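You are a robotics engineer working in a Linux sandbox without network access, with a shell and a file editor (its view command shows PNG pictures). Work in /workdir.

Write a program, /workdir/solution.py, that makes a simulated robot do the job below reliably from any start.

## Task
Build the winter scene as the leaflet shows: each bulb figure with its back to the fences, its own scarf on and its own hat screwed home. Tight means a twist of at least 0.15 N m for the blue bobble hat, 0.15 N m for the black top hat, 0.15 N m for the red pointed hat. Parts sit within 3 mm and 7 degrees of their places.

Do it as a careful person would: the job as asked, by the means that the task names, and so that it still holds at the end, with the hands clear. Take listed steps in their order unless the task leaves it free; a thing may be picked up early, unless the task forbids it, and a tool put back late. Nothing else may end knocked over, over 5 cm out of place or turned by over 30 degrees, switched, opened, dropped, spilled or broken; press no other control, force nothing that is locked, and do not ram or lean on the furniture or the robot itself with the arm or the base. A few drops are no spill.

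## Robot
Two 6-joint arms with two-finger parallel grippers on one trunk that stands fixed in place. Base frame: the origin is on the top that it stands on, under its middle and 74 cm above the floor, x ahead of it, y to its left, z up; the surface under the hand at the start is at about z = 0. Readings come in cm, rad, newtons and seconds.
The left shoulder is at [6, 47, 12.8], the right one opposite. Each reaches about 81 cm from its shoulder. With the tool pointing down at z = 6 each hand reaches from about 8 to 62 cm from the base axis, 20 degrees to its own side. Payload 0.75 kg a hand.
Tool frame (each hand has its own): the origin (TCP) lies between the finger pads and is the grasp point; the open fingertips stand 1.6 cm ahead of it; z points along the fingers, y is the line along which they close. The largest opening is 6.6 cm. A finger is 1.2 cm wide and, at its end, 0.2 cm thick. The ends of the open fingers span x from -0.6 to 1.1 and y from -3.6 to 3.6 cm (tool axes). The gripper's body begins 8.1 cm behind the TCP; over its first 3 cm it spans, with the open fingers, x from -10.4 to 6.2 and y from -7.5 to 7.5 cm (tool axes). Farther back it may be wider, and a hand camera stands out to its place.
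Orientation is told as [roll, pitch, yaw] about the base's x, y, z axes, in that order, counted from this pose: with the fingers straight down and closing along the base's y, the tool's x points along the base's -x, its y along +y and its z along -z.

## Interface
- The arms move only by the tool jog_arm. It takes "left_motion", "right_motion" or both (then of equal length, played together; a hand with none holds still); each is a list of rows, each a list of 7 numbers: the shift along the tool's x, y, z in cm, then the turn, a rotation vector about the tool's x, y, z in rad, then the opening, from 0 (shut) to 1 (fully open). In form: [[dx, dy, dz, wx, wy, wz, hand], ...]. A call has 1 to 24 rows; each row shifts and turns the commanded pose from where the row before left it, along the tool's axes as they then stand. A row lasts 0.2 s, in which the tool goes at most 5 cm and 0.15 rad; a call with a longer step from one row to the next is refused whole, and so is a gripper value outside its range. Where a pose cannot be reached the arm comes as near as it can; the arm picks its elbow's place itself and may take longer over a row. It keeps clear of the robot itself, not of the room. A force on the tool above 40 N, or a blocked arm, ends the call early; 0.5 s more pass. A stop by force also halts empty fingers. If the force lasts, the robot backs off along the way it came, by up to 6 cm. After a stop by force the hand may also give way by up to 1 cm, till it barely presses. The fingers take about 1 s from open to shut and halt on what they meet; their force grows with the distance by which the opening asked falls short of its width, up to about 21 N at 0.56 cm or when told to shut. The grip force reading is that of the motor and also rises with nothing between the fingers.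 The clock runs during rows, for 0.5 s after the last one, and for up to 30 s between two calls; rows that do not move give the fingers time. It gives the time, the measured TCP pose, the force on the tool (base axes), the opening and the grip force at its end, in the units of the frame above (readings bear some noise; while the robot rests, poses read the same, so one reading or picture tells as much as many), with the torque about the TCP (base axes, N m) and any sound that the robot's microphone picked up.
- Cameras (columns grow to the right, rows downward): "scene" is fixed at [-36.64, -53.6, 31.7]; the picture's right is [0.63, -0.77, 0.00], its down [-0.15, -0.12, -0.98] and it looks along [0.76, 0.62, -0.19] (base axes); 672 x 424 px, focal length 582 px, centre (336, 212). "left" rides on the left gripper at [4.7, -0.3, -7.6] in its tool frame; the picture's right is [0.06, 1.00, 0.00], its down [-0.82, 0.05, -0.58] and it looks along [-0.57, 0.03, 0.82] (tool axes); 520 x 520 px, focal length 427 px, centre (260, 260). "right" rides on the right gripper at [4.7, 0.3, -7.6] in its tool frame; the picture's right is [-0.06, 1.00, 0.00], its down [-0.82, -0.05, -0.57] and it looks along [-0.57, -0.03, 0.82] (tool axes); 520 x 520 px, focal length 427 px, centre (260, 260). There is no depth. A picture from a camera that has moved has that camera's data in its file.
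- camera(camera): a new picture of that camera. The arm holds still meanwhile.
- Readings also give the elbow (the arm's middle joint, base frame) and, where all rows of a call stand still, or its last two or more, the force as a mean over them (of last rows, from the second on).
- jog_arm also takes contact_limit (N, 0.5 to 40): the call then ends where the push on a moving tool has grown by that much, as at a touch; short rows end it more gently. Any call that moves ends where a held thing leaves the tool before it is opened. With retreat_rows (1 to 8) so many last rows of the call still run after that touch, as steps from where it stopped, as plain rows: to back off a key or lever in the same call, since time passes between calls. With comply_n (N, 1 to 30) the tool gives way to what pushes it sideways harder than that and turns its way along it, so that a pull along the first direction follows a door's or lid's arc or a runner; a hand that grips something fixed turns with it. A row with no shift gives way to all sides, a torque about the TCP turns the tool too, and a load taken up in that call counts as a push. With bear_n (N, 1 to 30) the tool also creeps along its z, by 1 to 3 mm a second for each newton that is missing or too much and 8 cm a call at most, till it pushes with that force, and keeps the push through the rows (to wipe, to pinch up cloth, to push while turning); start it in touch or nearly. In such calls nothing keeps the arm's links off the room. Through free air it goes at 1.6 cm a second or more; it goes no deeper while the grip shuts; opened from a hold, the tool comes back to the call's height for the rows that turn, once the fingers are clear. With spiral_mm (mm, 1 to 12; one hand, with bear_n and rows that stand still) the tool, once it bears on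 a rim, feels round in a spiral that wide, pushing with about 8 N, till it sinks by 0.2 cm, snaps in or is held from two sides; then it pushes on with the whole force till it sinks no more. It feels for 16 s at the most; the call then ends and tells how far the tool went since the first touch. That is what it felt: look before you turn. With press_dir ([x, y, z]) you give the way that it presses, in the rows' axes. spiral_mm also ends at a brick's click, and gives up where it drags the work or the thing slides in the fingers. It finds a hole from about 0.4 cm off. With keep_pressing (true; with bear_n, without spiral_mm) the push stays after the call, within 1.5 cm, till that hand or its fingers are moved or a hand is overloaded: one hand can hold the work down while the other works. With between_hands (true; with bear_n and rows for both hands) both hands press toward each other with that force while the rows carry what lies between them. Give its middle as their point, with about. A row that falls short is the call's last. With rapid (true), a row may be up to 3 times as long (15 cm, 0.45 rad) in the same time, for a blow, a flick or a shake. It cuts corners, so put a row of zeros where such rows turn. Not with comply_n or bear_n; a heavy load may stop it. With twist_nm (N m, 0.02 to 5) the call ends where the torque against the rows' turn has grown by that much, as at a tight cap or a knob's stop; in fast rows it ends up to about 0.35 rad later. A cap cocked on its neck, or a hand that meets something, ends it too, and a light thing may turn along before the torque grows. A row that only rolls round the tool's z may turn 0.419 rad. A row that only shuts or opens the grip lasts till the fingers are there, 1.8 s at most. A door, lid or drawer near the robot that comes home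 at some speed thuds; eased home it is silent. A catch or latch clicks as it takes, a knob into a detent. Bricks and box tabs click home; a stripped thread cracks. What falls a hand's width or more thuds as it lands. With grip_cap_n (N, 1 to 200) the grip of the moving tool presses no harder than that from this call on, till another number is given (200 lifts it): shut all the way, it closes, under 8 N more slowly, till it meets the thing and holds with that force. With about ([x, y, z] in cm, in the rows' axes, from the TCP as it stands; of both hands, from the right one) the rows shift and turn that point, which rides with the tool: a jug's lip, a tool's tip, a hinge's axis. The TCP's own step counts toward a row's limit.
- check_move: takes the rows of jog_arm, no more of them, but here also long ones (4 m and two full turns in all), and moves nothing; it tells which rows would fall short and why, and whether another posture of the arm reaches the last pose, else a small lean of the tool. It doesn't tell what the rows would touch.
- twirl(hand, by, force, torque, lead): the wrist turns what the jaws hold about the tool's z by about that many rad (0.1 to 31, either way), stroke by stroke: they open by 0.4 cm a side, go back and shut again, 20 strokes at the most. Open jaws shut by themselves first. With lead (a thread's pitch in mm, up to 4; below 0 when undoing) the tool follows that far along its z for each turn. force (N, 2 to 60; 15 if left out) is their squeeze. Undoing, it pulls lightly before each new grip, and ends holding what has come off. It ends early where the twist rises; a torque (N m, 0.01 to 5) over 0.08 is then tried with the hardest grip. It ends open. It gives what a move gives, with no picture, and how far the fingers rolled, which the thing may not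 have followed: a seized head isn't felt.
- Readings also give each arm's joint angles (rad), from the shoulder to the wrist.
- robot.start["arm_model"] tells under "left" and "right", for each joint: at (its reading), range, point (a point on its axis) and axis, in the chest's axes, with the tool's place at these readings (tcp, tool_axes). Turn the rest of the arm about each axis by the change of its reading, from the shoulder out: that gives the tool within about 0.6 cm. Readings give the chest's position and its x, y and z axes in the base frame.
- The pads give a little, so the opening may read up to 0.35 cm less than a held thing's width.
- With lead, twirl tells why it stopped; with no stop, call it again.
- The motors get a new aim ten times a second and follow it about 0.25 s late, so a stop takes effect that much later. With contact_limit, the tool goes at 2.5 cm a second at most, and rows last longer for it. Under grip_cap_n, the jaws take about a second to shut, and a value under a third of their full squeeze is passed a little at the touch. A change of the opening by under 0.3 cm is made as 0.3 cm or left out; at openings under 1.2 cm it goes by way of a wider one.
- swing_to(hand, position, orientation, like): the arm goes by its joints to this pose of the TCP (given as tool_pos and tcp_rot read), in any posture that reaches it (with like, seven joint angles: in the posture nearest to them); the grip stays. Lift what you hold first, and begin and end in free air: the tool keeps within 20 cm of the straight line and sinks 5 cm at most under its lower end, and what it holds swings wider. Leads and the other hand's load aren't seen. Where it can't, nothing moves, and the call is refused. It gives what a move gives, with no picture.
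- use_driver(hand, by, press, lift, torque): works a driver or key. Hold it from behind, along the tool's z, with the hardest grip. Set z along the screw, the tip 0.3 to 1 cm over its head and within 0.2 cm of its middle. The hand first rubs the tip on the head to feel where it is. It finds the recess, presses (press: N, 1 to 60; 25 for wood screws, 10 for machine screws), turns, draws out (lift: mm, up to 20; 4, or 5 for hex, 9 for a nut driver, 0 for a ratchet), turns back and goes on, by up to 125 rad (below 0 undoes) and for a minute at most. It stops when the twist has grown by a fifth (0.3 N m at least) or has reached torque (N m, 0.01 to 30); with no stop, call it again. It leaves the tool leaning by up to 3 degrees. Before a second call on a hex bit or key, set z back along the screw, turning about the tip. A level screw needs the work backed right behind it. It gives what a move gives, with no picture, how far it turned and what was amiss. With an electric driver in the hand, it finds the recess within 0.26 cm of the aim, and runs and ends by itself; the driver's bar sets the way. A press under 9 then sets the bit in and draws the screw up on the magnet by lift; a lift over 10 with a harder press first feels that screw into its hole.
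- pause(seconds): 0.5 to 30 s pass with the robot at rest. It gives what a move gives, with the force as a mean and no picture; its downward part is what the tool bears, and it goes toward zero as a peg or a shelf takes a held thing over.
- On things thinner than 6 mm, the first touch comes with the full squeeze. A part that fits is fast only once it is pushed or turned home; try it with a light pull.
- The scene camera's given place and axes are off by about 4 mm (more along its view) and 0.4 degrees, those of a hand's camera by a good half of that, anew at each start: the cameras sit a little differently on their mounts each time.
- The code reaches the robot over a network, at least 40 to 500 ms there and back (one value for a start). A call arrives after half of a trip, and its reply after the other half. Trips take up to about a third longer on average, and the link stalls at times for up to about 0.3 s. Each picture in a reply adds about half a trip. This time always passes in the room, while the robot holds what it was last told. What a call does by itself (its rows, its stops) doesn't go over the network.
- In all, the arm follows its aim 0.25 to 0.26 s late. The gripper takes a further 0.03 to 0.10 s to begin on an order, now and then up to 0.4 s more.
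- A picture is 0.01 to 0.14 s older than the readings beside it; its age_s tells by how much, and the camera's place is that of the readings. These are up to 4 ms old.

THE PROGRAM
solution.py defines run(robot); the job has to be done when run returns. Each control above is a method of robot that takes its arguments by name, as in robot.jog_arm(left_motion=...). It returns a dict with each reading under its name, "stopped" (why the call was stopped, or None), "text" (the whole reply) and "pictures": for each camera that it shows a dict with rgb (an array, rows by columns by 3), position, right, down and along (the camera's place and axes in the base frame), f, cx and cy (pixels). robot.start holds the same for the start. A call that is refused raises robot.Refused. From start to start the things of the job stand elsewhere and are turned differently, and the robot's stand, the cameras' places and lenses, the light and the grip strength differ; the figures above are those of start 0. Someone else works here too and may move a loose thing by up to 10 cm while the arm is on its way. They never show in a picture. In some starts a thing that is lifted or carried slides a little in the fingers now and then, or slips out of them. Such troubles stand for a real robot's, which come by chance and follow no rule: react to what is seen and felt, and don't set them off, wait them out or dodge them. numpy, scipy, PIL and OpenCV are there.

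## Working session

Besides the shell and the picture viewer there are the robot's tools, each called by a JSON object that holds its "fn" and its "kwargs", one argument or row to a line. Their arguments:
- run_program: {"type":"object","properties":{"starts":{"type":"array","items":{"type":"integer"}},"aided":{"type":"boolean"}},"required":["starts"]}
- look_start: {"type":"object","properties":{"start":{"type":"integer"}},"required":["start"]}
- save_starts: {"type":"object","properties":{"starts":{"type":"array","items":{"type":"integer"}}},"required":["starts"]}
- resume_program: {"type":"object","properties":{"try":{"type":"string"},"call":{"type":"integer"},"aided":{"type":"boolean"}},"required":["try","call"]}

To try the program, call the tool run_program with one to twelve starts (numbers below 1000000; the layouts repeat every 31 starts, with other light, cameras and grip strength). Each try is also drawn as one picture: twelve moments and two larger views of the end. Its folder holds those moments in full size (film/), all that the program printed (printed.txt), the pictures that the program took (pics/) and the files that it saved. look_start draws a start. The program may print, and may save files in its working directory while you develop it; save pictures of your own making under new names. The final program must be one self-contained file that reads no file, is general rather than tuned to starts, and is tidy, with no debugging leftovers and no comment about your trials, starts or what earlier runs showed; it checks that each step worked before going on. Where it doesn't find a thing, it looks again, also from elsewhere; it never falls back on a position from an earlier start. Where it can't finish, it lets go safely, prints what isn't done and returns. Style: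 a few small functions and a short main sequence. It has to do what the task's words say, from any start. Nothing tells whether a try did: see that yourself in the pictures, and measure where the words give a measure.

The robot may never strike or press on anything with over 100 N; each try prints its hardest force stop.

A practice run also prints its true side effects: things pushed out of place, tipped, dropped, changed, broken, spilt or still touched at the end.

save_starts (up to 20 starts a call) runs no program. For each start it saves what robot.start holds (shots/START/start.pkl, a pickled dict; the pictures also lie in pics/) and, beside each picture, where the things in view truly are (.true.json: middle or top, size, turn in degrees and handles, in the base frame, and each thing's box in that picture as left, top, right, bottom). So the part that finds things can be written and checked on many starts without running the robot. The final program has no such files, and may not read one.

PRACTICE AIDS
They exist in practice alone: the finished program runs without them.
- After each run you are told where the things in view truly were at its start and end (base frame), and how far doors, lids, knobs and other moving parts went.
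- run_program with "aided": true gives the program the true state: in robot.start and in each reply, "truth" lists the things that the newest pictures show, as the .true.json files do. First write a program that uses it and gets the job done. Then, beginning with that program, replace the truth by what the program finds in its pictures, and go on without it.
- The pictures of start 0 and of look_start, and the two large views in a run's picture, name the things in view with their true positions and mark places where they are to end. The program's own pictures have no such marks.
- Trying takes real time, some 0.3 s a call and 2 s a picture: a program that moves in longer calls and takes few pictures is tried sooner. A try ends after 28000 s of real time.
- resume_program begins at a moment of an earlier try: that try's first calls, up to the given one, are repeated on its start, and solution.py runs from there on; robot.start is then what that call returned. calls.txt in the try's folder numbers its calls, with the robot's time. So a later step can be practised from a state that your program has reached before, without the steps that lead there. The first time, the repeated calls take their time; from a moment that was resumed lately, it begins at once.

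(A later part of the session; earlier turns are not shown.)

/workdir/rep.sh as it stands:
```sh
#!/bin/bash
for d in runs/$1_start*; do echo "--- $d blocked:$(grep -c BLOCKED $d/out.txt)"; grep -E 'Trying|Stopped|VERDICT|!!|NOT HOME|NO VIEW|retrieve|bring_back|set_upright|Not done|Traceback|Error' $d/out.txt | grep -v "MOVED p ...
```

{"fn": "run_program", "kwargs": {
  "starts": [195,196,197,198,199,200,201,202,203,204,205,206],
  "aided": true
}}

```text
start 195: the program ran to its end; ended at 2414 s after 1101 calls; force stops 0; side effects: none; picture: runs/093_start195/film.png
truly, at the start (base frame, cm): pale blue plaque middle [25.9, 8.1, 0.9], turned 19.0 degrees; penguin bulb middle [44.0, 37.5, 6.6], turned -90.0 degrees; yellow scarf ring middle [32.6, -30.9, 2.0], turned 91.0 degrees; snowman bulb middle [48.5, 29.3, 6.6], turned 102.0 degrees; red scarf ring middle [32.4, -15.3, 2.0], turned 91.0 degrees; elf bulb middle [44.0, 45.0, 6.6], turned -90.0 degrees; purple scarf ring middle [32.5, -23.1, 2.0], turned 91.0 degrees; wooden fir tree middle [37.1, 41.9, 5.7], turned -103.0 degrees; craft stick fence middle [28.0, 43.5, 4.0], turned -90.0 degrees; wooden fir tree middle [38.4, 27.8, 5.7], turned -130.0 degrees; craft stick fence middle [28.0, 31.5, 4.0], turned -90.0 degrees; blue bobble hat middle [40.1, -33.0, 3.1], turned 161.0 degrees; black top hat middle [50.3, -26.5, 2.5], turned 126.0 degrees; red pointed hat middle [22.8, -10.4, 1.4], turned 29.0 degrees; hat board middle [38.5, -23.0, 0.8], turned -89.0 degrees; figure board middle [37.0, 37.5, 1.2], turned -90.0 degrees
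truly, at the end (base frame, cm): pale blue plaque middle [29.5, 9.3, 0.9], turned 19.0 degrees; penguin bulb middle [21.9, 3.7, 6.5], turned 17.0 degrees; yellow scarf ring middle [21.9, 3.7, 7.4], turned -134.0 degrees; snowman bulb middle [30.4, 6.6, 6.5], turned 17.0 degrees; elf bulb middle [39.0, 9.5, 6.5], turned 17.0 degrees; purple scarf ring middle [38.9, 9.5, 7.4], turned 89.0 degrees; wooden fir tree middle [40.1, 17.2, 5.6], turned 127.0 degrees; craft stick fence middle [23.5, 12.5, 3.9], turned -161.0 degrees; wooden fir tree middle [16.4, 9.0, 5.6], turned 146.0 degrees; craft stick fence middle [32.4, 15.5, 3.9], turned -161.0 degrees; blue bobble hat middle [21.9, 3.7, 12.4], turned -86.0 degrees; black top hat middle [30.4, 6.6, 11.8], turned 6.0 degrees; red pointed hat middle [39.0, 9.5, 13.2], turned -139.0 degrees; yellow t-shirt middle [43.2, -46.9, 3.1], its own corners (two of the hem, then the upper outer ends) [[44.3, -50.1, 0.9], [45.0, -47.5, 0.1], [51.8, -41.1, 0.1], [33.2, -49.6, 0.2]], the middle of its top edge [41.5, -42.5, 0.2], 21% lying open; figure board middle [36.9, 37.5, 1.2], turned -90.0 degrees; red tea towel middle [39.2, 63.5, 1.7], its own corners [[39.8, 54.3, 0.8], [22.1, 60.2, 0.9], [58.8, 64.6, 0.1], [38.8, 54.5, 0.1]], 37% lying open

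start 196: the program ran to its end; ended at 2020 s after 977 calls; force stops 0; side effects: none; picture: runs/093_start196/film.png
truly, at the start (base frame, cm): pale blue plaque middle [29.2, 8.3, 0.9], turned -22.0 degrees; penguin bulb middle [44.2, 37.3, 6.6], turned -98.0 degrees; yellow scarf ring middle [31.0, -30.3, 2.0], turned 90.0 degrees; snowman bulb middle [43.2, 29.9, 6.6], turned -8.0 degrees; red scarf ring middle [31.0, -14.7, 2.0], turned 90.0 degrees; elf bulb middle [45.2, 44.8, 6.6], turned -98.0 degrees; purple scarf ring middle [31.0, -22.5, 2.0], turned 90.0 degrees; wooden fir tree middle [38.0, 46.5, 5.7], turned -150.0 degrees; craft stick fence middle [29.2, 45.4, 4.0], turned -98.0 degrees; wooden fir tree middle [36.7, 32.8, 5.7], turned -113.0 degrees; craft stick fence middle [27.6, 33.5, 4.0], turned -98.0 degrees; blue bobble hat middle [41.9, -15.1, 3.1], turned -77.0 degrees; black top hat middle [46.9, -30.5, 2.5], turned -96.0 degrees; red pointed hat middle [49.5, -16.4, 2.0], turned 46.0 degrees; hat board middle [37.0, -22.5, 0.8], turned -90.0 degrees; figure board middle [37.3, 38.3, 1.2], turned -98.0 degrees
truly, at the end (base frame, cm): pale blue plaque middle [29.2, 8.2, 0.9], turned -22.0 degrees; penguin bulb middle [19.8, 9.1, 6.5], turned -25.0 degrees; yellow scarf ring middle [19.8, 9.1, 7.4], turned 122.0 degrees; snowman bulb middle [28.1, 5.7, 6.5], turned -25.0 degrees; red scarf ring middle [28.2, 5.7, 7.4], turned 80.0 degrees; elf bulb middle [36.5, 2.2, 6.5], turned -25.0 degrees; purple scarf ring middle [36.5, 2.3, 7.4], turned 100.0 degrees; wooden fir tree middle [42.3, 7.1, 5.6], turned -69.0 degrees; craft stick fence middle [26.8, 14.6, 3.9], turned 158.0 degrees; wooden fir tree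 middle [19.2, 16.7, 5.6], turned -131.0 degrees; craft stick fence middle [35.4, 11.1, 3.9], turned 158.0 degrees; blue bobble hat middle [19.8, 9.1, 12.4], turned -101.0 degrees; black top hat middle [28.1, 5.7, 11.8], turned 42.0 degrees; red pointed hat middle [36.5, 2.2, 13.2], turned -165.0 degrees; yellow t-shirt middle [43.2, -46.9, 3.1], its own corners (two of the hem, then the upper outer ends) [[44.3, -50.1, 0.9], [45.0, -47.5, 0.1], [51.8, -41.1, 0.1], [33.2, -49.6, 0.2]], the middle of its top edge [41.5, -42.5, 0.2], 21% lying open; figure board middle [37.2, 38.3, 1.2], turned -98.0 degrees

start 197: the program ran to its end; ended at 2534 s after 985 calls; force stops 0; side effects: none; picture: runs/093_start197/film.png
truly, at the start (base frame, cm): pale blue plaque middle [28.5, 12.5, 0.9], turned -22.0 degrees; penguin bulb middle [44.0, 42.5, 6.6], turned -90.0 degrees; yellow scarf ring middle [31.0, -25.3, 2.0], turned 90.0 degrees; snowman bulb middle [44.0, 35.0, 6.6], turned 0.0 degrees; red scarf ring middle [31.0, -9.7, 2.0], turned 90.0 degrees; elf bulb middle [44.0, 50.0, 6.6], turned -90.0 degrees; purple scarf ring middle [31.0, -17.5, 2.0], turned 90.0 degrees; wooden fir tree middle [35.0, 50.5, 5.7], turned 90.0 degrees; craft stick fence middle [28.0, 48.5, 4.0], turned -90.0 degrees; wooden fir tree middle [33.2, 32.9, 5.7], turned -122.0 degrees; craft stick fence middle [28.0, 36.5, 4.0], turned -90.0 degrees; blue bobble hat middle [40.5, -15.4, 3.1], turned 124.0 degrees; black top hat middle [49.5, -23.9, 2.5], turned -115.0 degrees; red pointed hat middle [47.2, -6.9, 2.0], turned 156.0 degrees; figure board middle [37.0, 42.5, 1.2], turned -90.0 degrees; hat board middle [37.0, -17.5, 0.8], turned -90.0 degrees
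truly, at the end (base frame, cm): pale blue plaque middle [28.7, 12.4, 0.9], turned -22.0 degrees; penguin bulb middle [19.3, 13.3, 6.5], turned -25.0 degrees; yellow scarf ring middle [19.3, 13.3, 7.4], turned 95.0 degrees; snowman bulb middle [27.5, 9.8, 6.5], turned -22.0 degrees; red scarf ring middle [27.5, 9.9, 7.4], turned 3.0 degrees; elf bulb middle [35.9, 6.4, 6.5], turned -25.0 degrees; purple scarf ring middle [36.0, 6.5, 7.4], turned -99.0 degrees; wooden fir tree middle [18.6, 21.0, 5.6], turned 75.0 degrees; craft stick fence middle [34.9, 15.3, 3.9], turned 157.0 degrees; wooden fir tree middle [41.7, 11.3, 5.6], turned -31.0 degrees; craft stick fence middle [26.3, 18.9, 3.9], turned 158.0 degrees; blue bobble hat middle [19.3, 13.3, 12.4], turned 72.0 degrees; black top hat middle [27.5, 9.8, 11.8], turned 167.0 degrees; red pointed hat middle [35.9, 6.4, 13.2], turned 21.0 degrees; yellow t-shirt middle [43.2, -41.9, 3.1], its own corners (two of the hem, then the upper outer ends) [[44.3, -45.1, 0.9], [45.0, -42.5, 0.1], [51.8, -36.1, 0.1], [33.2, -44.6, 0.2]], the middle of its top edge [41.5, -37.5, 0.2], 21% lying open; figure board middle [36.9, 42.4, 1.2], turned -90.0 degrees

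start 198: the program ran to its end; ended at 2396 s after 1175 calls; force stops 0; side effects: none; picture: runs/093_start198/film.png
truly, at the start (base frame, cm): pale blue plaque middle [34.6, 8.1, 0.9], turned -164.0 degrees; penguin bulb middle [44.0, 37.5, 6.6], turned -90.0 degrees; yellow scarf ring middle [31.0, -30.3, 2.0], turned 90.0 degrees; snowman bulb middle [44.0, 30.0, 6.6], turned 0.0 degrees; red scarf ring middle [31.0, -14.7, 2.0], turned 90.0 degrees; elf bulb middle [44.0, 45.0, 6.6], turned -90.0 degrees; purple scarf ring middle [31.0, -22.5, 2.0], turned 90.0 degrees; wooden fir tree middle [36.6, 33.2, 5.7], turned 118.0 degrees; craft stick fence middle [28.0, 43.5, 4.0], turned -90.0 degrees; wooden fir tree middle [28.2, 17.3, 1.8], turned -93.0 degrees; craft stick fence middle [28.0, 31.5, 4.0], turned -90.0 degrees; black top hat middle [41.3, -22.7, 2.5], turned 138.0 degrees; red pointed hat middle [48.4, -15.2, 2.2], turned 14.0 degrees; hat board middle [37.0, -22.5, 0.8], turned -90.0 degrees; figure board middle [37.0, 37.5, 1.2], turned -90.0 degrees; winter scene leaflet middle [62.7, 8.3, 13.3], turned -91.0 degrees
truly, at the end (base frame, cm): pale blue plaque middle [34.7, 8.1, 0.9], turned -165.0 degrees; penguin bulb middle [42.6, 13.2, 6.5], turned -167.0 degrees; yellow scarf ring middle [42.6, 13.1, 7.4], turned 96.0 degrees; snowman bulb middle [33.9, 10.7, 6.5], turned -165.0 degrees; red scarf ring middle [33.9, 10.7, 7.4], turned 67.0 degrees; elf bulb middle [25.3, 8.4, 6.5], turned -166.0 degrees; purple scarf ring middle [25.2, 8.5, 7.4], turned -55.0 degrees; wooden fir tree middle [47.7, 7.6, 5.6], turned 29.0 degrees; craft stick fence middle [40.6, 4.5, 3.9], turned 15.0 degrees; wooden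 fir tree middle [23.7, 0.9, 5.6], turned 130.0 degrees; craft stick fence middle [31.5, 2.1, 3.9], turned 15.0 degrees; blue bobble hat middle [42.6, 13.2, 12.4], turned 82.0 degrees; black top hat middle [33.9, 10.7, 11.8], turned 21.0 degrees; red pointed hat middle [25.3, 8.4, 13.2], turned -155.0 degrees; yellow t-shirt middle [43.2, -46.9, 3.1], its own corners (two of the hem, then the upper outer ends) [[44.3, -50.1, 0.9], [45.0, -47.5, 0.1], [51.8, -41.1, 0.1], [33.2, -49.6, 0.2]], the middle of its top edge [41.5, -42.5, 0.2], 21% lying open; figure board middle [37.0, 37.5, 1.2], turned -90.0 degrees

start 199: the program ran to its end; ended at 2103 s after 996 calls; force stops 0; side effects: none; picture: runs/093_start199/film.png
truly, at the start (base frame, cm): pale blue plaque middle [32.7, 6.9, 0.9], turned 0.0 degrees; penguin bulb middle [44.0, 37.5, 6.6], turned -90.0 degrees; yellow scarf ring middle [31.1, -29.7, 2.0], turned 86.0 degrees; snowman bulb middle [44.0, 30.0, 6.6], turned 0.0 degrees; red scarf ring middle [32.2, -14.2, 2.0], turned 86.0 degrees; elf bulb middle [44.0, 45.0, 6.6], turned -90.0 degrees; purple scarf ring middle [31.6, -21.9, 2.0], turned 86.0 degrees; wooden fir tree middle [35.0, 45.5, 5.7], turned 90.0 degrees; craft stick fence middle [28.0, 43.5, 4.0], turned -90.0 degrees; wooden fir tree middle [35.0, 29.5, 5.7], turned 90.0 degrees; craft stick fence middle [28.0, 31.5, 4.0], turned -90.0 degrees; blue bobble hat middle [24.4, -11.9, 2.9], turned 71.0 degrees; red pointed hat middle [38.6, -32.4, 2.2], turned -29.0 degrees; hat board middle [37.6, -22.4, 0.8], turned -94.0 degrees; figure board middle [37.0, 37.5, 1.2], turned -90.0 degrees; winter scene leaflet middle [63.0, 7.5, 13.3], turned -90.0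 degrees
truly, at the end (base frame, cm): pale blue plaque middle [32.8, 6.9, 0.9], turned -1.0 degrees; penguin bulb middle [23.8, 4.2, 6.5], turned -3.0 degrees; yellow scarf ring middle [23.7, 4.2, 7.4], turned -9.0 degrees; snowman bulb middle [32.8, 4.1, 6.5], turned -3.0 degrees; red scarf ring middle [32.8, 4.1, 7.4], turned -61.0 degrees; elf bulb middle [41.8, 4.0, 6.5], turned -2.0 degrees; purple scarf ring middle [41.8, 4.0, 7.4], turned 62.0 degrees; wooden fir tree middle [20.4, 11.1, 5.6], turned 96.0 degrees; craft stick fence middle [28.2, 12.0, 3.9], turned 180.0 degrees; wooden fir tree middle [45.3, 10.8, 5.6], turned -175.0 degrees; craft stick fence middle [37.6, 11.8, 3.9], turned 179.0 degrees; blue bobble hat middle [23.8, 4.2, 12.4], turned 66.0 degrees; black top hat middle [32.8, 4.1, 11.8], turned -109.0 degrees; red pointed hat middle [41.8, 4.0, 13.2], turned 179.0 degrees; yellow t-shirt middle [43.2, -46.9, 3.1], its own corners (two of the hem, then the upper outer ends) [[44.3, -50.1, 0.9], [45.0, -47.5, 0.1], [51.8, -41.1, 0.1], [33.2, -49.6, 0.2]], the middle of its top edge [41.5, -42.5, 0.2], 21% lying open; figure board middle [37.0, 37.5, 1.2], turned -90.0 degrees

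start 200: the program ran to its end; ended at 2446 s after 1131 calls; force stops 0; side effects: none; picture: runs/093_start200/film.png
truly, at the start (base frame, cm): pale blue plaque middle [25.5, 17.2, 0.9], turned -179.0 degrees; penguin bulb middle [56.8, 47.9, 2.6], turned 72.0 degrees; yellow scarf ring middle [26.0, -25.3, 2.0], turned 90.0 degrees; snowman bulb middle [38.5, 34.9, 6.6], turned 0.0 degrees; red scarf ring middle [26.0, -9.7, 2.0], turned 90.0 degrees; elf bulb middle [57.0, 53.6, 2.6], turned 86.0 degrees; purple scarf ring middle [26.0, -17.5, 2.0], turned 90.0 degrees; wooden fir tree middle [35.6, 49.3, 5.7], turned 86.0 degrees; craft stick fence middle [22.6, 48.5, 4.0], turned -90.0 degrees; wooden fir tree middle [29.5, 34.5, 5.7], turned 90.0 degrees; craft stick fence middle [22.5, 36.5, 4.0], turned -90.0 degrees; blue bobble hat middle [42.9, -11.3, 3.1], turned 164.0 degrees; black top hat middle [45.9, -26.0, 2.3], turned 117.0 degrees; red pointed hat middle [33.9, -9.4, 2.2], turned -160.0 degrees; hat board middle [32.0, -17.5, 0.8], turned -90.0 degrees; figure board middle [31.6, 42.5, 1.2], turned -90.0 degrees
truly, at the end (base frame, cm): pale blue plaque middle [25.5, 17.2, 0.9], turned -179.0 degrees; penguin bulb middle [34.4, 20.2, 6.5], turned 179.0 degrees; yellow scarf ring middle [34.4, 20.2, 7.4], turned 50.0 degrees; snowman bulb middle [25.4, 20.0, 6.5], turned 179.0 degrees; red scarf ring middle [25.5, 20.0, 7.4], turned 71.0 degrees; elf bulb middle [16.4, 19.9, 6.5], turned 178.0 degrees; purple scarf ring middle [16.4, 19.9, 7.4], turned 53.0 degrees; wooden fir tree middle [13.1, 13.1, 5.6], turned -164.0 degrees; craft stick fence middle [20.9, 12.2, 3.9], turned -179.0 degrees; wooden fir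 tree middle [38.0, 13.4, 5.6], turned -85.0 degrees; craft stick fence middle [30.3, 12.3, 3.9], turned 1.0 degrees; blue bobble hat middle [34.4, 20.2, 12.4], turned 161.0 degrees; black top hat middle [25.4, 20.0, 11.8], turned -151.0 degrees; red pointed hat middle [16.4, 19.9, 13.2], turned -8.0 degrees; yellow t-shirt middle [38.2, -41.9, 3.1], its own corners (two of the hem, then the upper outer ends) [[39.3, -45.1, 0.9], [40.0, -42.5, 0.1], [46.8, -36.1, 0.1], [28.2, -44.6, 0.2]], the middle of its top edge [36.5, -37.5, 0.2], 21% lying open; figure board middle [31.6, 42.5, 1.2], turned -91.0 degrees

start 201: the program ran to its end; ended at 2314 s after 1123 calls; force stops 0; side effects: none; picture: runs/093_start201/film.png
truly, at the start (base frame, cm): pale blue plaque middle [33.9, 8.9, 0.9], turned -7.0 degrees; penguin bulb middle [44.0, 37.5, 6.6], turned -90.0 degrees; yellow scarf ring middle [31.5, -30.2, 2.0], turned 92.0 degrees; snowman bulb middle [44.0, 30.0, 6.6], turned 0.0 degrees; red scarf ring middle [31.1, -14.6, 2.0], turned 92.0 degrees; elf bulb middle [44.0, 45.0, 6.6], turned -90.0 degrees; purple scarf ring middle [31.3, -22.4, 2.0], turned 92.0 degrees; wooden fir tree middle [50.8, 49.2, 4.9], turned -178.0 degrees; craft stick fence middle [28.0, 43.5, 4.0], turned -90.0 degrees; wooden fir tree middle [33.0, 28.7, 5.7], turned -113.0 degrees; craft stick fence middle [28.0, 31.5, 4.0], turned -90.0 degrees; black top hat middle [43.1, -33.0, 2.5], turned 149.0 degrees; red pointed hat middle [37.2, -17.2, 2.2], turned -123.0 degrees; hat board middle [37.3, -22.2, 0.8], turned -88.0 degrees; figure board middle [37.0, 37.5, 1.2], turned -90.0 degrees; winter scene leaflet middle [63.1, 10.1, 13.3], turned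 -91.0 degrees
truly, at the end (base frame, cm): pale blue plaque middle [33.9, 8.9, 0.9], turned -7.0 degrees; penguin bulb middle [24.7, 7.3, 6.5], turned -9.0 degrees; yellow scarf ring middle [24.7, 7.3, 7.4], turned 92.0 degrees; snowman bulb middle [33.6, 6.1, 6.5], turned -10.0 degrees; red scarf ring middle [33.5, 6.2, 7.4], turned 76.0 degrees; elf bulb middle [42.5, 4.9, 6.5], turned -7.0 degrees; purple scarf ring middle [42.5, 5.0, 7.4], turned 74.0 degrees; wooden fir tree middle [46.9, 11.2, 5.6], turned -98.0 degrees; craft stick fence middle [30.0, 14.4, 3.9], turned 173.0 degrees; wooden fir tree middle [22.1, 14.5, 5.6], turned -85.0 degrees; craft stick fence middle [39.3, 13.3, 3.9], turned 173.0 degrees; blue bobble hat middle [24.7, 7.3, 12.4], turned 45.0 degrees; black top hat middle [33.6, 6.1, 11.8], turned -159.0 degrees; red pointed hat middle [42.5, 4.9, 13.2], turned -161.0 degrees; yellow t-shirt middle [43.2, -46.9, 3.1], its own corners (two of the hem, then the upper outer ends) [[44.3, -50.1, 0.9], [45.0, -47.5, 0.1], [51.8, -41.1, 0.1], [33.2, -49.6, 0.2]], the middle of its top edge [41.5, -42.5, 0.2], 21% lying open; figure board middle [37.1, 37.5, 1.2], turned -90.0 degrees

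start 202: the program ran to its end; ended at 2683 s after 1288 calls; force stops 0; side effects: none; picture: runs/093_start202/film.png
truly, at the start (base frame, cm): pale blue plaque middle [29.6, -3.6, 0.9], turned -147.0 degrees; penguin bulb middle [44.3, 28.5, 6.6], turned -91.0 degrees; yellow scarf ring middle [31.4, -40.0, 2.0], turned 91.0 degrees; snowman bulb middle [44.2, 21.0, 6.6], turned -1.0 degrees; red scarf ring middle [31.2, -24.4, 2.0], turned 91.0 degrees; purple scarf ring middle [31.3, -32.2, 2.0], turned 91.0 degrees; wooden fir tree middle [37.3, 34.9, 5.7], turned 106.0 degrees; craft stick fence middle [28.5, 34.9, 4.0], turned -91.0 degrees; wooden fir tree middle [36.9, 26.0, 5.7], turned -151.0 degrees; craft stick fence middle [28.2, 22.9, 4.0], turned -91.0 degrees; blue bobble hat middle [48.7, -31.5, 3.1], turned 156.0 degrees; black top hat middle [41.6, -36.4, 2.5], turned -163.0 degrees; red pointed hat middle [39.3, -26.5, 2.2], turned 19.0 degrees; figure board middle [37.3, 28.7, 1.2], turned -91.0 degrees; hat board middle [37.3, -32.2, 0.8], turned -89.0 degrees; winter scene leaflet middle [63.0, -2.5, 13.3], turned -90.0 degrees
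truly, at the end (base frame, cm): pale blue plaque middle [31.6, -4.1, 0.9], turned -149.0 degrees; penguin bulb middle [37.8, 3.0, 6.5], turned -151.0 degrees; yellow scarf ring middle [37.8, 3.0, 7.4], turned -153.0 degrees; snowman bulb middle [30.1, -1.7, 6.5], turned -151.0 degrees; red scarf ring middle [30.1, -1.7, 7.4], turned -162.0 degrees; elf bulb middle [22.4, -6.4, 6.5], turned -151.0 degrees; purple scarf ring middle [22.4, -6.4, 7.4], turned -154.0 degrees; wooden fir tree middle [44.3, -1.0, 5.6], turned -63.0 degrees; craft stick fence middle [38.2, -5.8, 3.9], turned -149.0 degrees; wooden fir tree middle [23.0, -14.0, 5.6], turned 106.0 degrees; craft stick fence middle [30.2, -10.8, 3.9], turned -149.0 degrees; blue bobble hat middle [37.8, 3.0, 12.4], turned 128.0 degrees; black top hat middle [30.1, -1.7, 11.8], turned 42.0 degrees; red pointed hat middle [22.4, -6.4, 13.2], turned -169.0 degrees; yellow t-shirt middle [43.2, -56.9, 3.1], its own corners (two of the hem, then the upper outer ends) [[44.3, -60.1, 0.9], [45.0, -57.5, 0.1], [51.8, -51.1, 0.1], [33.2, -59.6, 0.2]], the middle of its top edge [41.5, -52.5, 0.2], 21% lying open; red tea towel middle [39.2, 53.5, 1.7], its own corners [[39.8, 44.3, 0.8], [22.1, 50.2, 0.9], [58.8, 54.6, 0.1], [38.8, 44.5, 0.1]], 37% lying open

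start 203: the program ran to its end; ended at 2437 s after 1116 calls; force stops 0; side effects: none; picture: runs/093_start203/film.png
truly, at the start (base frame, cm): pale blue plaque middle [26.6, 10.1, 0.9], turned -39.0 degrees; penguin bulb middle [44.6, 39.1, 6.6], turned -93.0 degrees; snowman bulb middle [44.3, 31.6, 6.6], turned -3.0 degrees; red scarf ring middle [32.3, -14.7, 2.0], turned 86.0 degrees; elf bulb middle [45.0, 46.6, 6.6], turned -93.0 degrees; purple scarf ring middle [31.7, -22.5, 2.0], turned 86.0 degrees; wooden fir tree middle [36.0, 47.5, 5.7], turned 87.0 degrees; craft stick fence middle [28.9, 45.8, 4.0], turned -93.0 degrees; wooden fir tree middle [35.3, 31.5, 5.7], turned 87.0 degrees; craft stick fence middle [28.4, 33.8, 4.0], turned -93.0 degrees; blue bobble hat middle [42.5, -31.3, 3.1], turned -116.0 degrees; black top hat middle [50.1, -20.9, 2.5], turned -13.0 degrees; red pointed hat middle [39.1, -10.1, 1.7], turned -23.0 degrees; hat board middle [37.7, -22.9, 0.8], turned -94.0 degrees; figure board middle [37.6, 39.4, 1.2], turned -93.0 degrees; winter scene leaflet middle [63.0, 7.5, 13.3], turned -90.0 degrees
truly, at the end (base frame, cm): pale blue plaque middle [26.7, 10.3, 0.9], turned -40.0 degrees; penguin bulb middle [18.0, 14.0, 6.5], turned -42.0 degrees; yellow scarf ring middle [18.0, 14.1, 7.4], turned -52.0 degrees; snowman bulb middle [24.9, 8.2, 6.5], turned -42.0 degrees; red scarf ring middle [24.9, 8.1, 7.4], turned 106.0 degrees; elf bulb middle [31.8, 2.4, 6.5], turned -42.0 degrees; purple scarf ring middle [31.9, 2.4, 7.4], turned 97.0 degrees; wooden fir tree middle [38.9, 5.3, 5.6], turned 143.0 degrees; craft stick fence middle [26.4, 17.2, 3.9], turned 140.0 degrees; wooden fir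 tree middle [19.8, 21.5, 5.6], turned 56.0 degrees; craft stick fence middle [33.5, 11.1, 3.9], turned 140.0 degrees; blue bobble hat middle [18.0, 14.0, 12.4], turned 12.0 degrees; black top hat middle [24.9, 8.2, 11.8], turned -25.0 degrees; red pointed hat middle [31.8, 2.4, 13.2], turned -140.0 degrees; yellow t-shirt middle [43.2, -46.9, 3.1], its own corners (two of the hem, then the upper outer ends) [[44.3, -50.1, 0.9], [45.0, -47.5, 0.1], [51.8, -41.1, 0.1], [33.2, -49.6, 0.2]], the middle of its top edge [41.5, -42.5, 0.2], 21% lying open; figure board middle [37.6, 39.5, 1.2], turned -92.0 degrees

start 204: the program ran to its end; ended at 2031 s after 1028 calls; force stops 0; side effects: none; picture: runs/093_start204/film.png
truly, at the start (base frame, cm): pale blue plaque middle [27.1, 7.2, 0.9], turned 85.0 degrees; penguin bulb middle [39.0, 37.5, 6.6], turned -90.0 degrees; yellow scarf ring middle [26.0, -30.3, 2.0], turned 90.0 degrees; snowman bulb middle [43.9, 28.0, 6.6], turned -3.0 degrees; red scarf ring middle [26.0, -14.7, 2.0], turned 90.0 degrees; elf bulb middle [39.0, 45.0, 6.6], turned -90.0 degrees; purple scarf ring middle [26.0, -22.5, 2.0], turned 90.0 degrees; wooden fir tree middle [30.0, 45.5, 5.7], turned 90.0 degrees; craft stick fence middle [23.0, 43.5, 4.0], turned -90.0 degrees; wooden fir tree middle [31.8, 27.4, 5.7], turned -163.0 degrees; craft stick fence middle [23.0, 31.5, 4.0], turned -90.0 degrees; blue bobble hat middle [40.1, -22.9, 3.1], turned 46.0 degrees; black top hat middle [41.7, -32.9, 2.5], turned 101.0 degrees; red pointed hat middle [46.9, -13.6, 1.4], turned 66.0 degrees; figure board middle [32.0, 37.5, 1.2], turned -90.0 degrees; hat board middle [32.0, -22.5, 0.8], turned -90.0 degrees
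truly, at the end (base frame, cm): pale blue plaque middle [27.1, 7.3, 0.9], turned 85.0 degrees; penguin bulb middle [29.1, -2.0, 6.5], turned 83.0 degrees; yellow scarf ring middle [29.1, -1.9, 7.4], turned 103.0 degrees; snowman bulb middle [29.9, 7.0, 6.5], turned 83.0 degrees; red scarf ring middle [29.9, 6.9, 7.4], turned 93.0 degrees; elf bulb middle [30.7, 16.0, 6.5], turned 83.0 degrees; purple scarf ring middle [30.7, 16.0, 7.4], turned 17.0 degrees; wooden fir tree middle [22.0, -4.9, 5.6], turned 142.0 degrees; craft stick fence middle [21.7, 3.0, 3.9], turned 85.0 degrees; wooden fir tree middle [24.2, 20.1, 5.6], turned 42.0 degrees; craft stick fence middle [22.5, 12.4, 3.9], turned -95.0 degrees; blue bobble hat middle [29.1, -2.0, 12.4], turned 133.0 degrees; black top hat middle [29.9, 7.0, 11.8], turned -152.0 degrees; red pointed hat middle [30.7, 16.0, 13.2], turned 115.0 degrees; yellow t-shirt middle [38.2, -46.9, 3.1], its own corners (two of the hem, then the upper outer ends) [[39.3, -50.1, 0.9], [40.0, -47.5, 0.1], [46.8, -41.1, 0.1], [28.2, -49.6, 0.2]], the middle of its top edge [36.5, -42.5, 0.2], 21% lying open; figure board middle [31.9, 37.5, 1.2], turned -90.0 degrees

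start 205: the program ran to its end; ended at 2489 s after 1101 calls; force stops 0; side effects: none; picture: runs/093_start205/film.png
truly, at the start (base frame, cm): pale blue plaque middle [25.8, 12.3, 0.9], turned -95.0 degrees; penguin bulb middle [44.5, 42.3, 6.6], turned -89.0 degrees; yellow scarf ring middle [31.0, -25.3, 2.0], turned 90.0 degrees; snowman bulb middle [44.6, 34.8, 6.6], turned 1.0 degrees; red scarf ring middle [31.0, -9.7, 2.0], turned 90.0 degrees; elf bulb middle [44.3, 49.8, 6.6], turned -89.0 degrees; purple scarf ring middle [31.0, -17.5, 2.0], turned 90.0 degrees; wooden fir tree middle [35.3, 50.2, 5.7], turned 91.0 degrees; craft stick fence middle [28.4, 48.1, 4.0], turned -89.0 degrees; wooden fir tree middle [35.6, 34.2, 5.7], turned 91.0 degrees; craft stick fence middle [28.6, 36.1, 4.0], turned -89.0 degrees; blue bobble hat middle [49.4, -22.3, 3.1], turned 19.0 degrees; black top hat middle [45.9, -15.1, 2.5], turned -167.0 degrees; red pointed hat middle [38.6, -16.9, 2.2], turned -171.0 degrees; hat board middle [37.0, -17.5, 0.8], turned -90.0 degrees; figure board middle [37.5, 42.2, 1.2], turned -89.0 degrees
truly, at the end (base frame, cm): pale blue plaque middle [25.7, 12.4, 0.9], turned -95.0 degrees; penguin bulb middle [23.7, 21.6, 6.5], turned -97.0 degrees; yellow scarf ring middle [23.7, 21.6, 7.4], turned 49.0 degrees; snowman bulb middle [22.9, 12.6, 6.5], turned -97.0 degrees; red scarf ring middle [22.9, 12.6, 7.4], turned 66.0 degrees; elf bulb middle [22.2, 3.7, 6.5], turned -97.0 degrees; purple scarf ring middle [22.2, 3.7, 7.4], turned -81.0 degrees; wooden fir tree middle [30.8, 24.5, 5.6], turned 0.0 degrees; craft stick fence middle [30.3, 7.2, 3.9], turned 85.0 degrees; wooden fir tree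 middle [28.7, -0.4, 5.6], turned -106.0 degrees; craft stick fence middle [31.1, 16.7, 3.9], turned 85.0 degrees; blue bobble hat middle [23.7, 21.6, 12.4], turned 29.0 degrees; black top hat middle [22.9, 12.6, 11.8], turned 15.0 degrees; red pointed hat middle [22.2, 3.7, 13.2], turned -128.0 degrees; yellow t-shirt middle [43.2, -41.9, 3.1], its own corners (two of the hem, then the upper outer ends) [[44.3, -45.1, 0.9], [45.0, -42.5, 0.1], [51.8, -36.1, 0.1], [33.2, -44.6, 0.2]], the middle of its top edge [41.5, -37.5, 0.2], 21% lying open; figure board middle [37.3, 42.3, 1.2], turned -89.0 degrees

start 206: the program ran to its end; ended at 2195 s after 1004 calls; force stops 0; side effects: none; picture: runs/093_start206/film.png
truly, at the start (base frame, cm): pale blue plaque middle [25.8, 11.2, 0.9], turned 27.0 degrees; penguin bulb middle [44.7, 43.8, 6.6], turned -95.0 degrees; yellow scarf ring middle [31.9, -25.7, 2.0], turned 94.0 degrees; snowman bulb middle [44.1, 36.3, 6.6], turned -5.0 degrees; red scarf ring middle [30.9, -10.1, 2.0], turned 94.0 degrees; elf bulb middle [45.3, 51.3, 6.6], turned -95.0 degrees; purple scarf ring middle [31.4, -17.9, 2.0], turned 94.0 degrees; wooden fir tree middle [38.2, 54.0, 5.7], turned 142.0 degrees; craft stick fence middle [29.2, 51.1, 4.0], turned -95.0 degrees; wooden fir tree middle [32.2, 29.9, 4.9], turned -14.0 degrees; craft stick fence middle [28.2, 39.1, 4.0], turned -95.0 degrees; blue bobble hat middle [39.2, -20.0, 3.1], turned -76.0 degrees; black top hat middle [49.8, -25.6, 2.5], turned 58.0 degrees; red pointed hat middle [47.3, -10.1, 2.2], turned 25.0 degrees; hat board middle [37.4, -17.5, 0.8], turned -86.0 degrees; figure board middle [37.7, 44.4, 1.2], turned -95.0 degrees
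truly, at the end (base frame, cm): pale blue plaque middle [27.6, 12.2, 0.9], turned 26.0 degrees; penguin bulb middle [20.7, 5.8, 6.5], turned 24.0 degrees; yellow scarf ring middle [20.7, 5.9, 7.4], turned 135.0 degrees; snowman bulb middle [28.8, 9.7, 6.5], turned 24.0 degrees; red scarf ring middle [28.8, 9.7, 7.4], turned 8.0 degrees; elf bulb middle [36.9, 13.6, 6.5], turned 26.0 degrees; purple scarf ring middle [36.9, 13.6, 7.4], turned 28.0 degrees; wooden fir tree middle [37.1, 21.3, 5.6], turned 20.0 degrees; craft stick fence middle [29.6, 18.8, 3.9], turned -154.0 degrees; wooden fir tree middle [14.6, 10.3, 5.6], turned 98.0 degrees; craft stick fence middle [21.1, 14.6, 3.9], turned -154.0 degrees; blue bobble hat middle [20.7, 5.8, 12.4], turned -98.0 degrees; black top hat middle [28.8, 9.7, 11.8], turned 14.0 degrees; red pointed hat middle [36.9, 13.6, 13.2], turned -175.0 degrees; yellow t-shirt middle [43.2, -41.9, 3.1], its own corners (two of the hem, then the upper outer ends) [[44.3, -45.1, 0.9], [45.0, -42.5, 0.1], [51.8, -36.1, 0.1], [33.2, -44.6, 0.2]], the middle of its top edge [41.5, -37.5, 0.2], 21% lying open; figure board middle [37.7, 44.4, 1.2], turned -94.0 degrees
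```

```bash
cd /workdir; ./rep.sh 093 150 12
```

```text
--- runs/093_start195 blocked:3
 2414  VERDICT OK cpu203 real1652
--- runs/093_start196 blocked:0
 2020  VERDICT OK cpu210 real1509
--- runs/093_start197 blocked:0
  789   set_upright
 2533  VERDICT OK cpu225 real1712
--- runs/093_start198 blocked:2
  686   set_upright
Trying again: the fingers have missed the top hat.
 2052   NOT HOME d[-0.09 -0.04  0.5 ] t1.3 y-0.3 [ 2.7 -2.5  2.5] 2.26
 2396  VERDICT OK cpu254 real1767
--- runs/093_start199 blocked:1
 2103  VERDICT OK cpu228 real1612
--- runs/093_start200 blocked:0
  895   NOT HOME d[ 0.02 -0.34  0.78] t0.1 y-0.3 [0.7 1.2 2. ] 5.66
 2446  VERDICT OK cpu264 real1747
--- runs/093_start201 blocked:4
 1928   set_upright
 2233   set_upright
 2314  VERDICT OK cpu257 real1742
--- runs/093_start202 blocked:7
 1045   NOT HOME d[ 0.09 -0.11  1.02] t0.4 y-0.4 [4.5 8.2 1.2] 3.48
 2683  VERDICT OK cpu290 real1888
--- runs/093_start203 blocked:0
  768   NOT HOME d[-0.17  0.05  0.9 ] t1.0 y-0.1 [2.5 5.4 2.5] 5.5
  796   NOT HOME d[0.12 0.07 0.6 ] t0.4 y-0.1 [1.5 6.  1. ] 5.5
  824   NOT HOME d[-0.05  0.11  0.55] t0.4 y-0.0 [0.3 0.7 2.6] 5.5
  855   NOT HOME d[-0.17  0.14  0.4 ] t1.1 y-0.3 [-0.8  3.3  7.1] 5.5
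 1076   NOT HOME d[-0.3  -0.02  0.33] t0.6 y-0.0 [ 3.6  3.2 11. ] 5.6
 1382   !!MOVED penguin bulb [17.9, 13.6, 6.5] -39.0 0 -> [18.0, 14.0, 6.5] -42.0 0
 1382   !!MOVED yellow scarf ring [17.8, 13.6, 7.4] -48.0 3 -> [18.0, 14.0, 7.4] -52.0 2
 2437  VERDICT OK cpu261 real1747
--- runs/093_start204 blocked:2
 2030  VERDICT OK cpu208 real1482
--- runs/093_start205 blocked:1
Trying again: the fingers have missed the red scarf.
 1945   set_upright
 2489  VERDICT OK cpu279 real1798
--- runs/093_start206 blocked:0
 1764   set_upright
 1905   set_upright
 2195  VERDICT OK cpu218 real1590
```

```bash
cd /workdir; ls; wc -l src/*; cat build.sh; cat rep.sh
```

```text
_b.py
_c.py
_e.py
_l.py
_p1.py
_p_new.txt
_p_old.txt
_pa.txt
_pb.txt
_q1.py
_r1.py
_s.py
_t.py
_w.txt
build.sh
cal
ctx.sh
data
dev.py
ed.py
exp
keep_grip
mont.py
old
pics
rep.sh
rl.py
runs
shots
solution.py
src
start0
tab.py
tab2.py
v
   181 src/a_geom.py
   196 src/b_shapes.py
    99 src/c_models.py
   149 src/d_arm.py
   268 src/e_view.py
   176 src/f_move.py
   230 src/g_find.py
   204 src/h_job.py
   249 src/j_plan.py
   212 src/k_see.py
   287 src/l_hands.py
   118 src/z_main.py
  2369 total
#!/bin/bash
# usage: build.sh [dev files...]  -> solution.py
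cd /workdir; cat src/[a-y]_*.py "$@" > solution.py; python3 -c "import ast;ast.parse(open('solution.py').read())"; wc -l solution.py
#!/bin/bash
for d in runs/$1_start*; do echo "--- $d blocked:$(grep -c BLOCKED $d/out.txt)"; grep -E 'Trying|Stopped|VERDICT|!!|NOT HOME|NO VIEW|retrieve|bring_back|set_upright|Not done|Traceback|Error' $d/out.txt | grep -v "MOVED pale" | uniq | cut -c1-${2:-200} | head -${3:-12}; done
```

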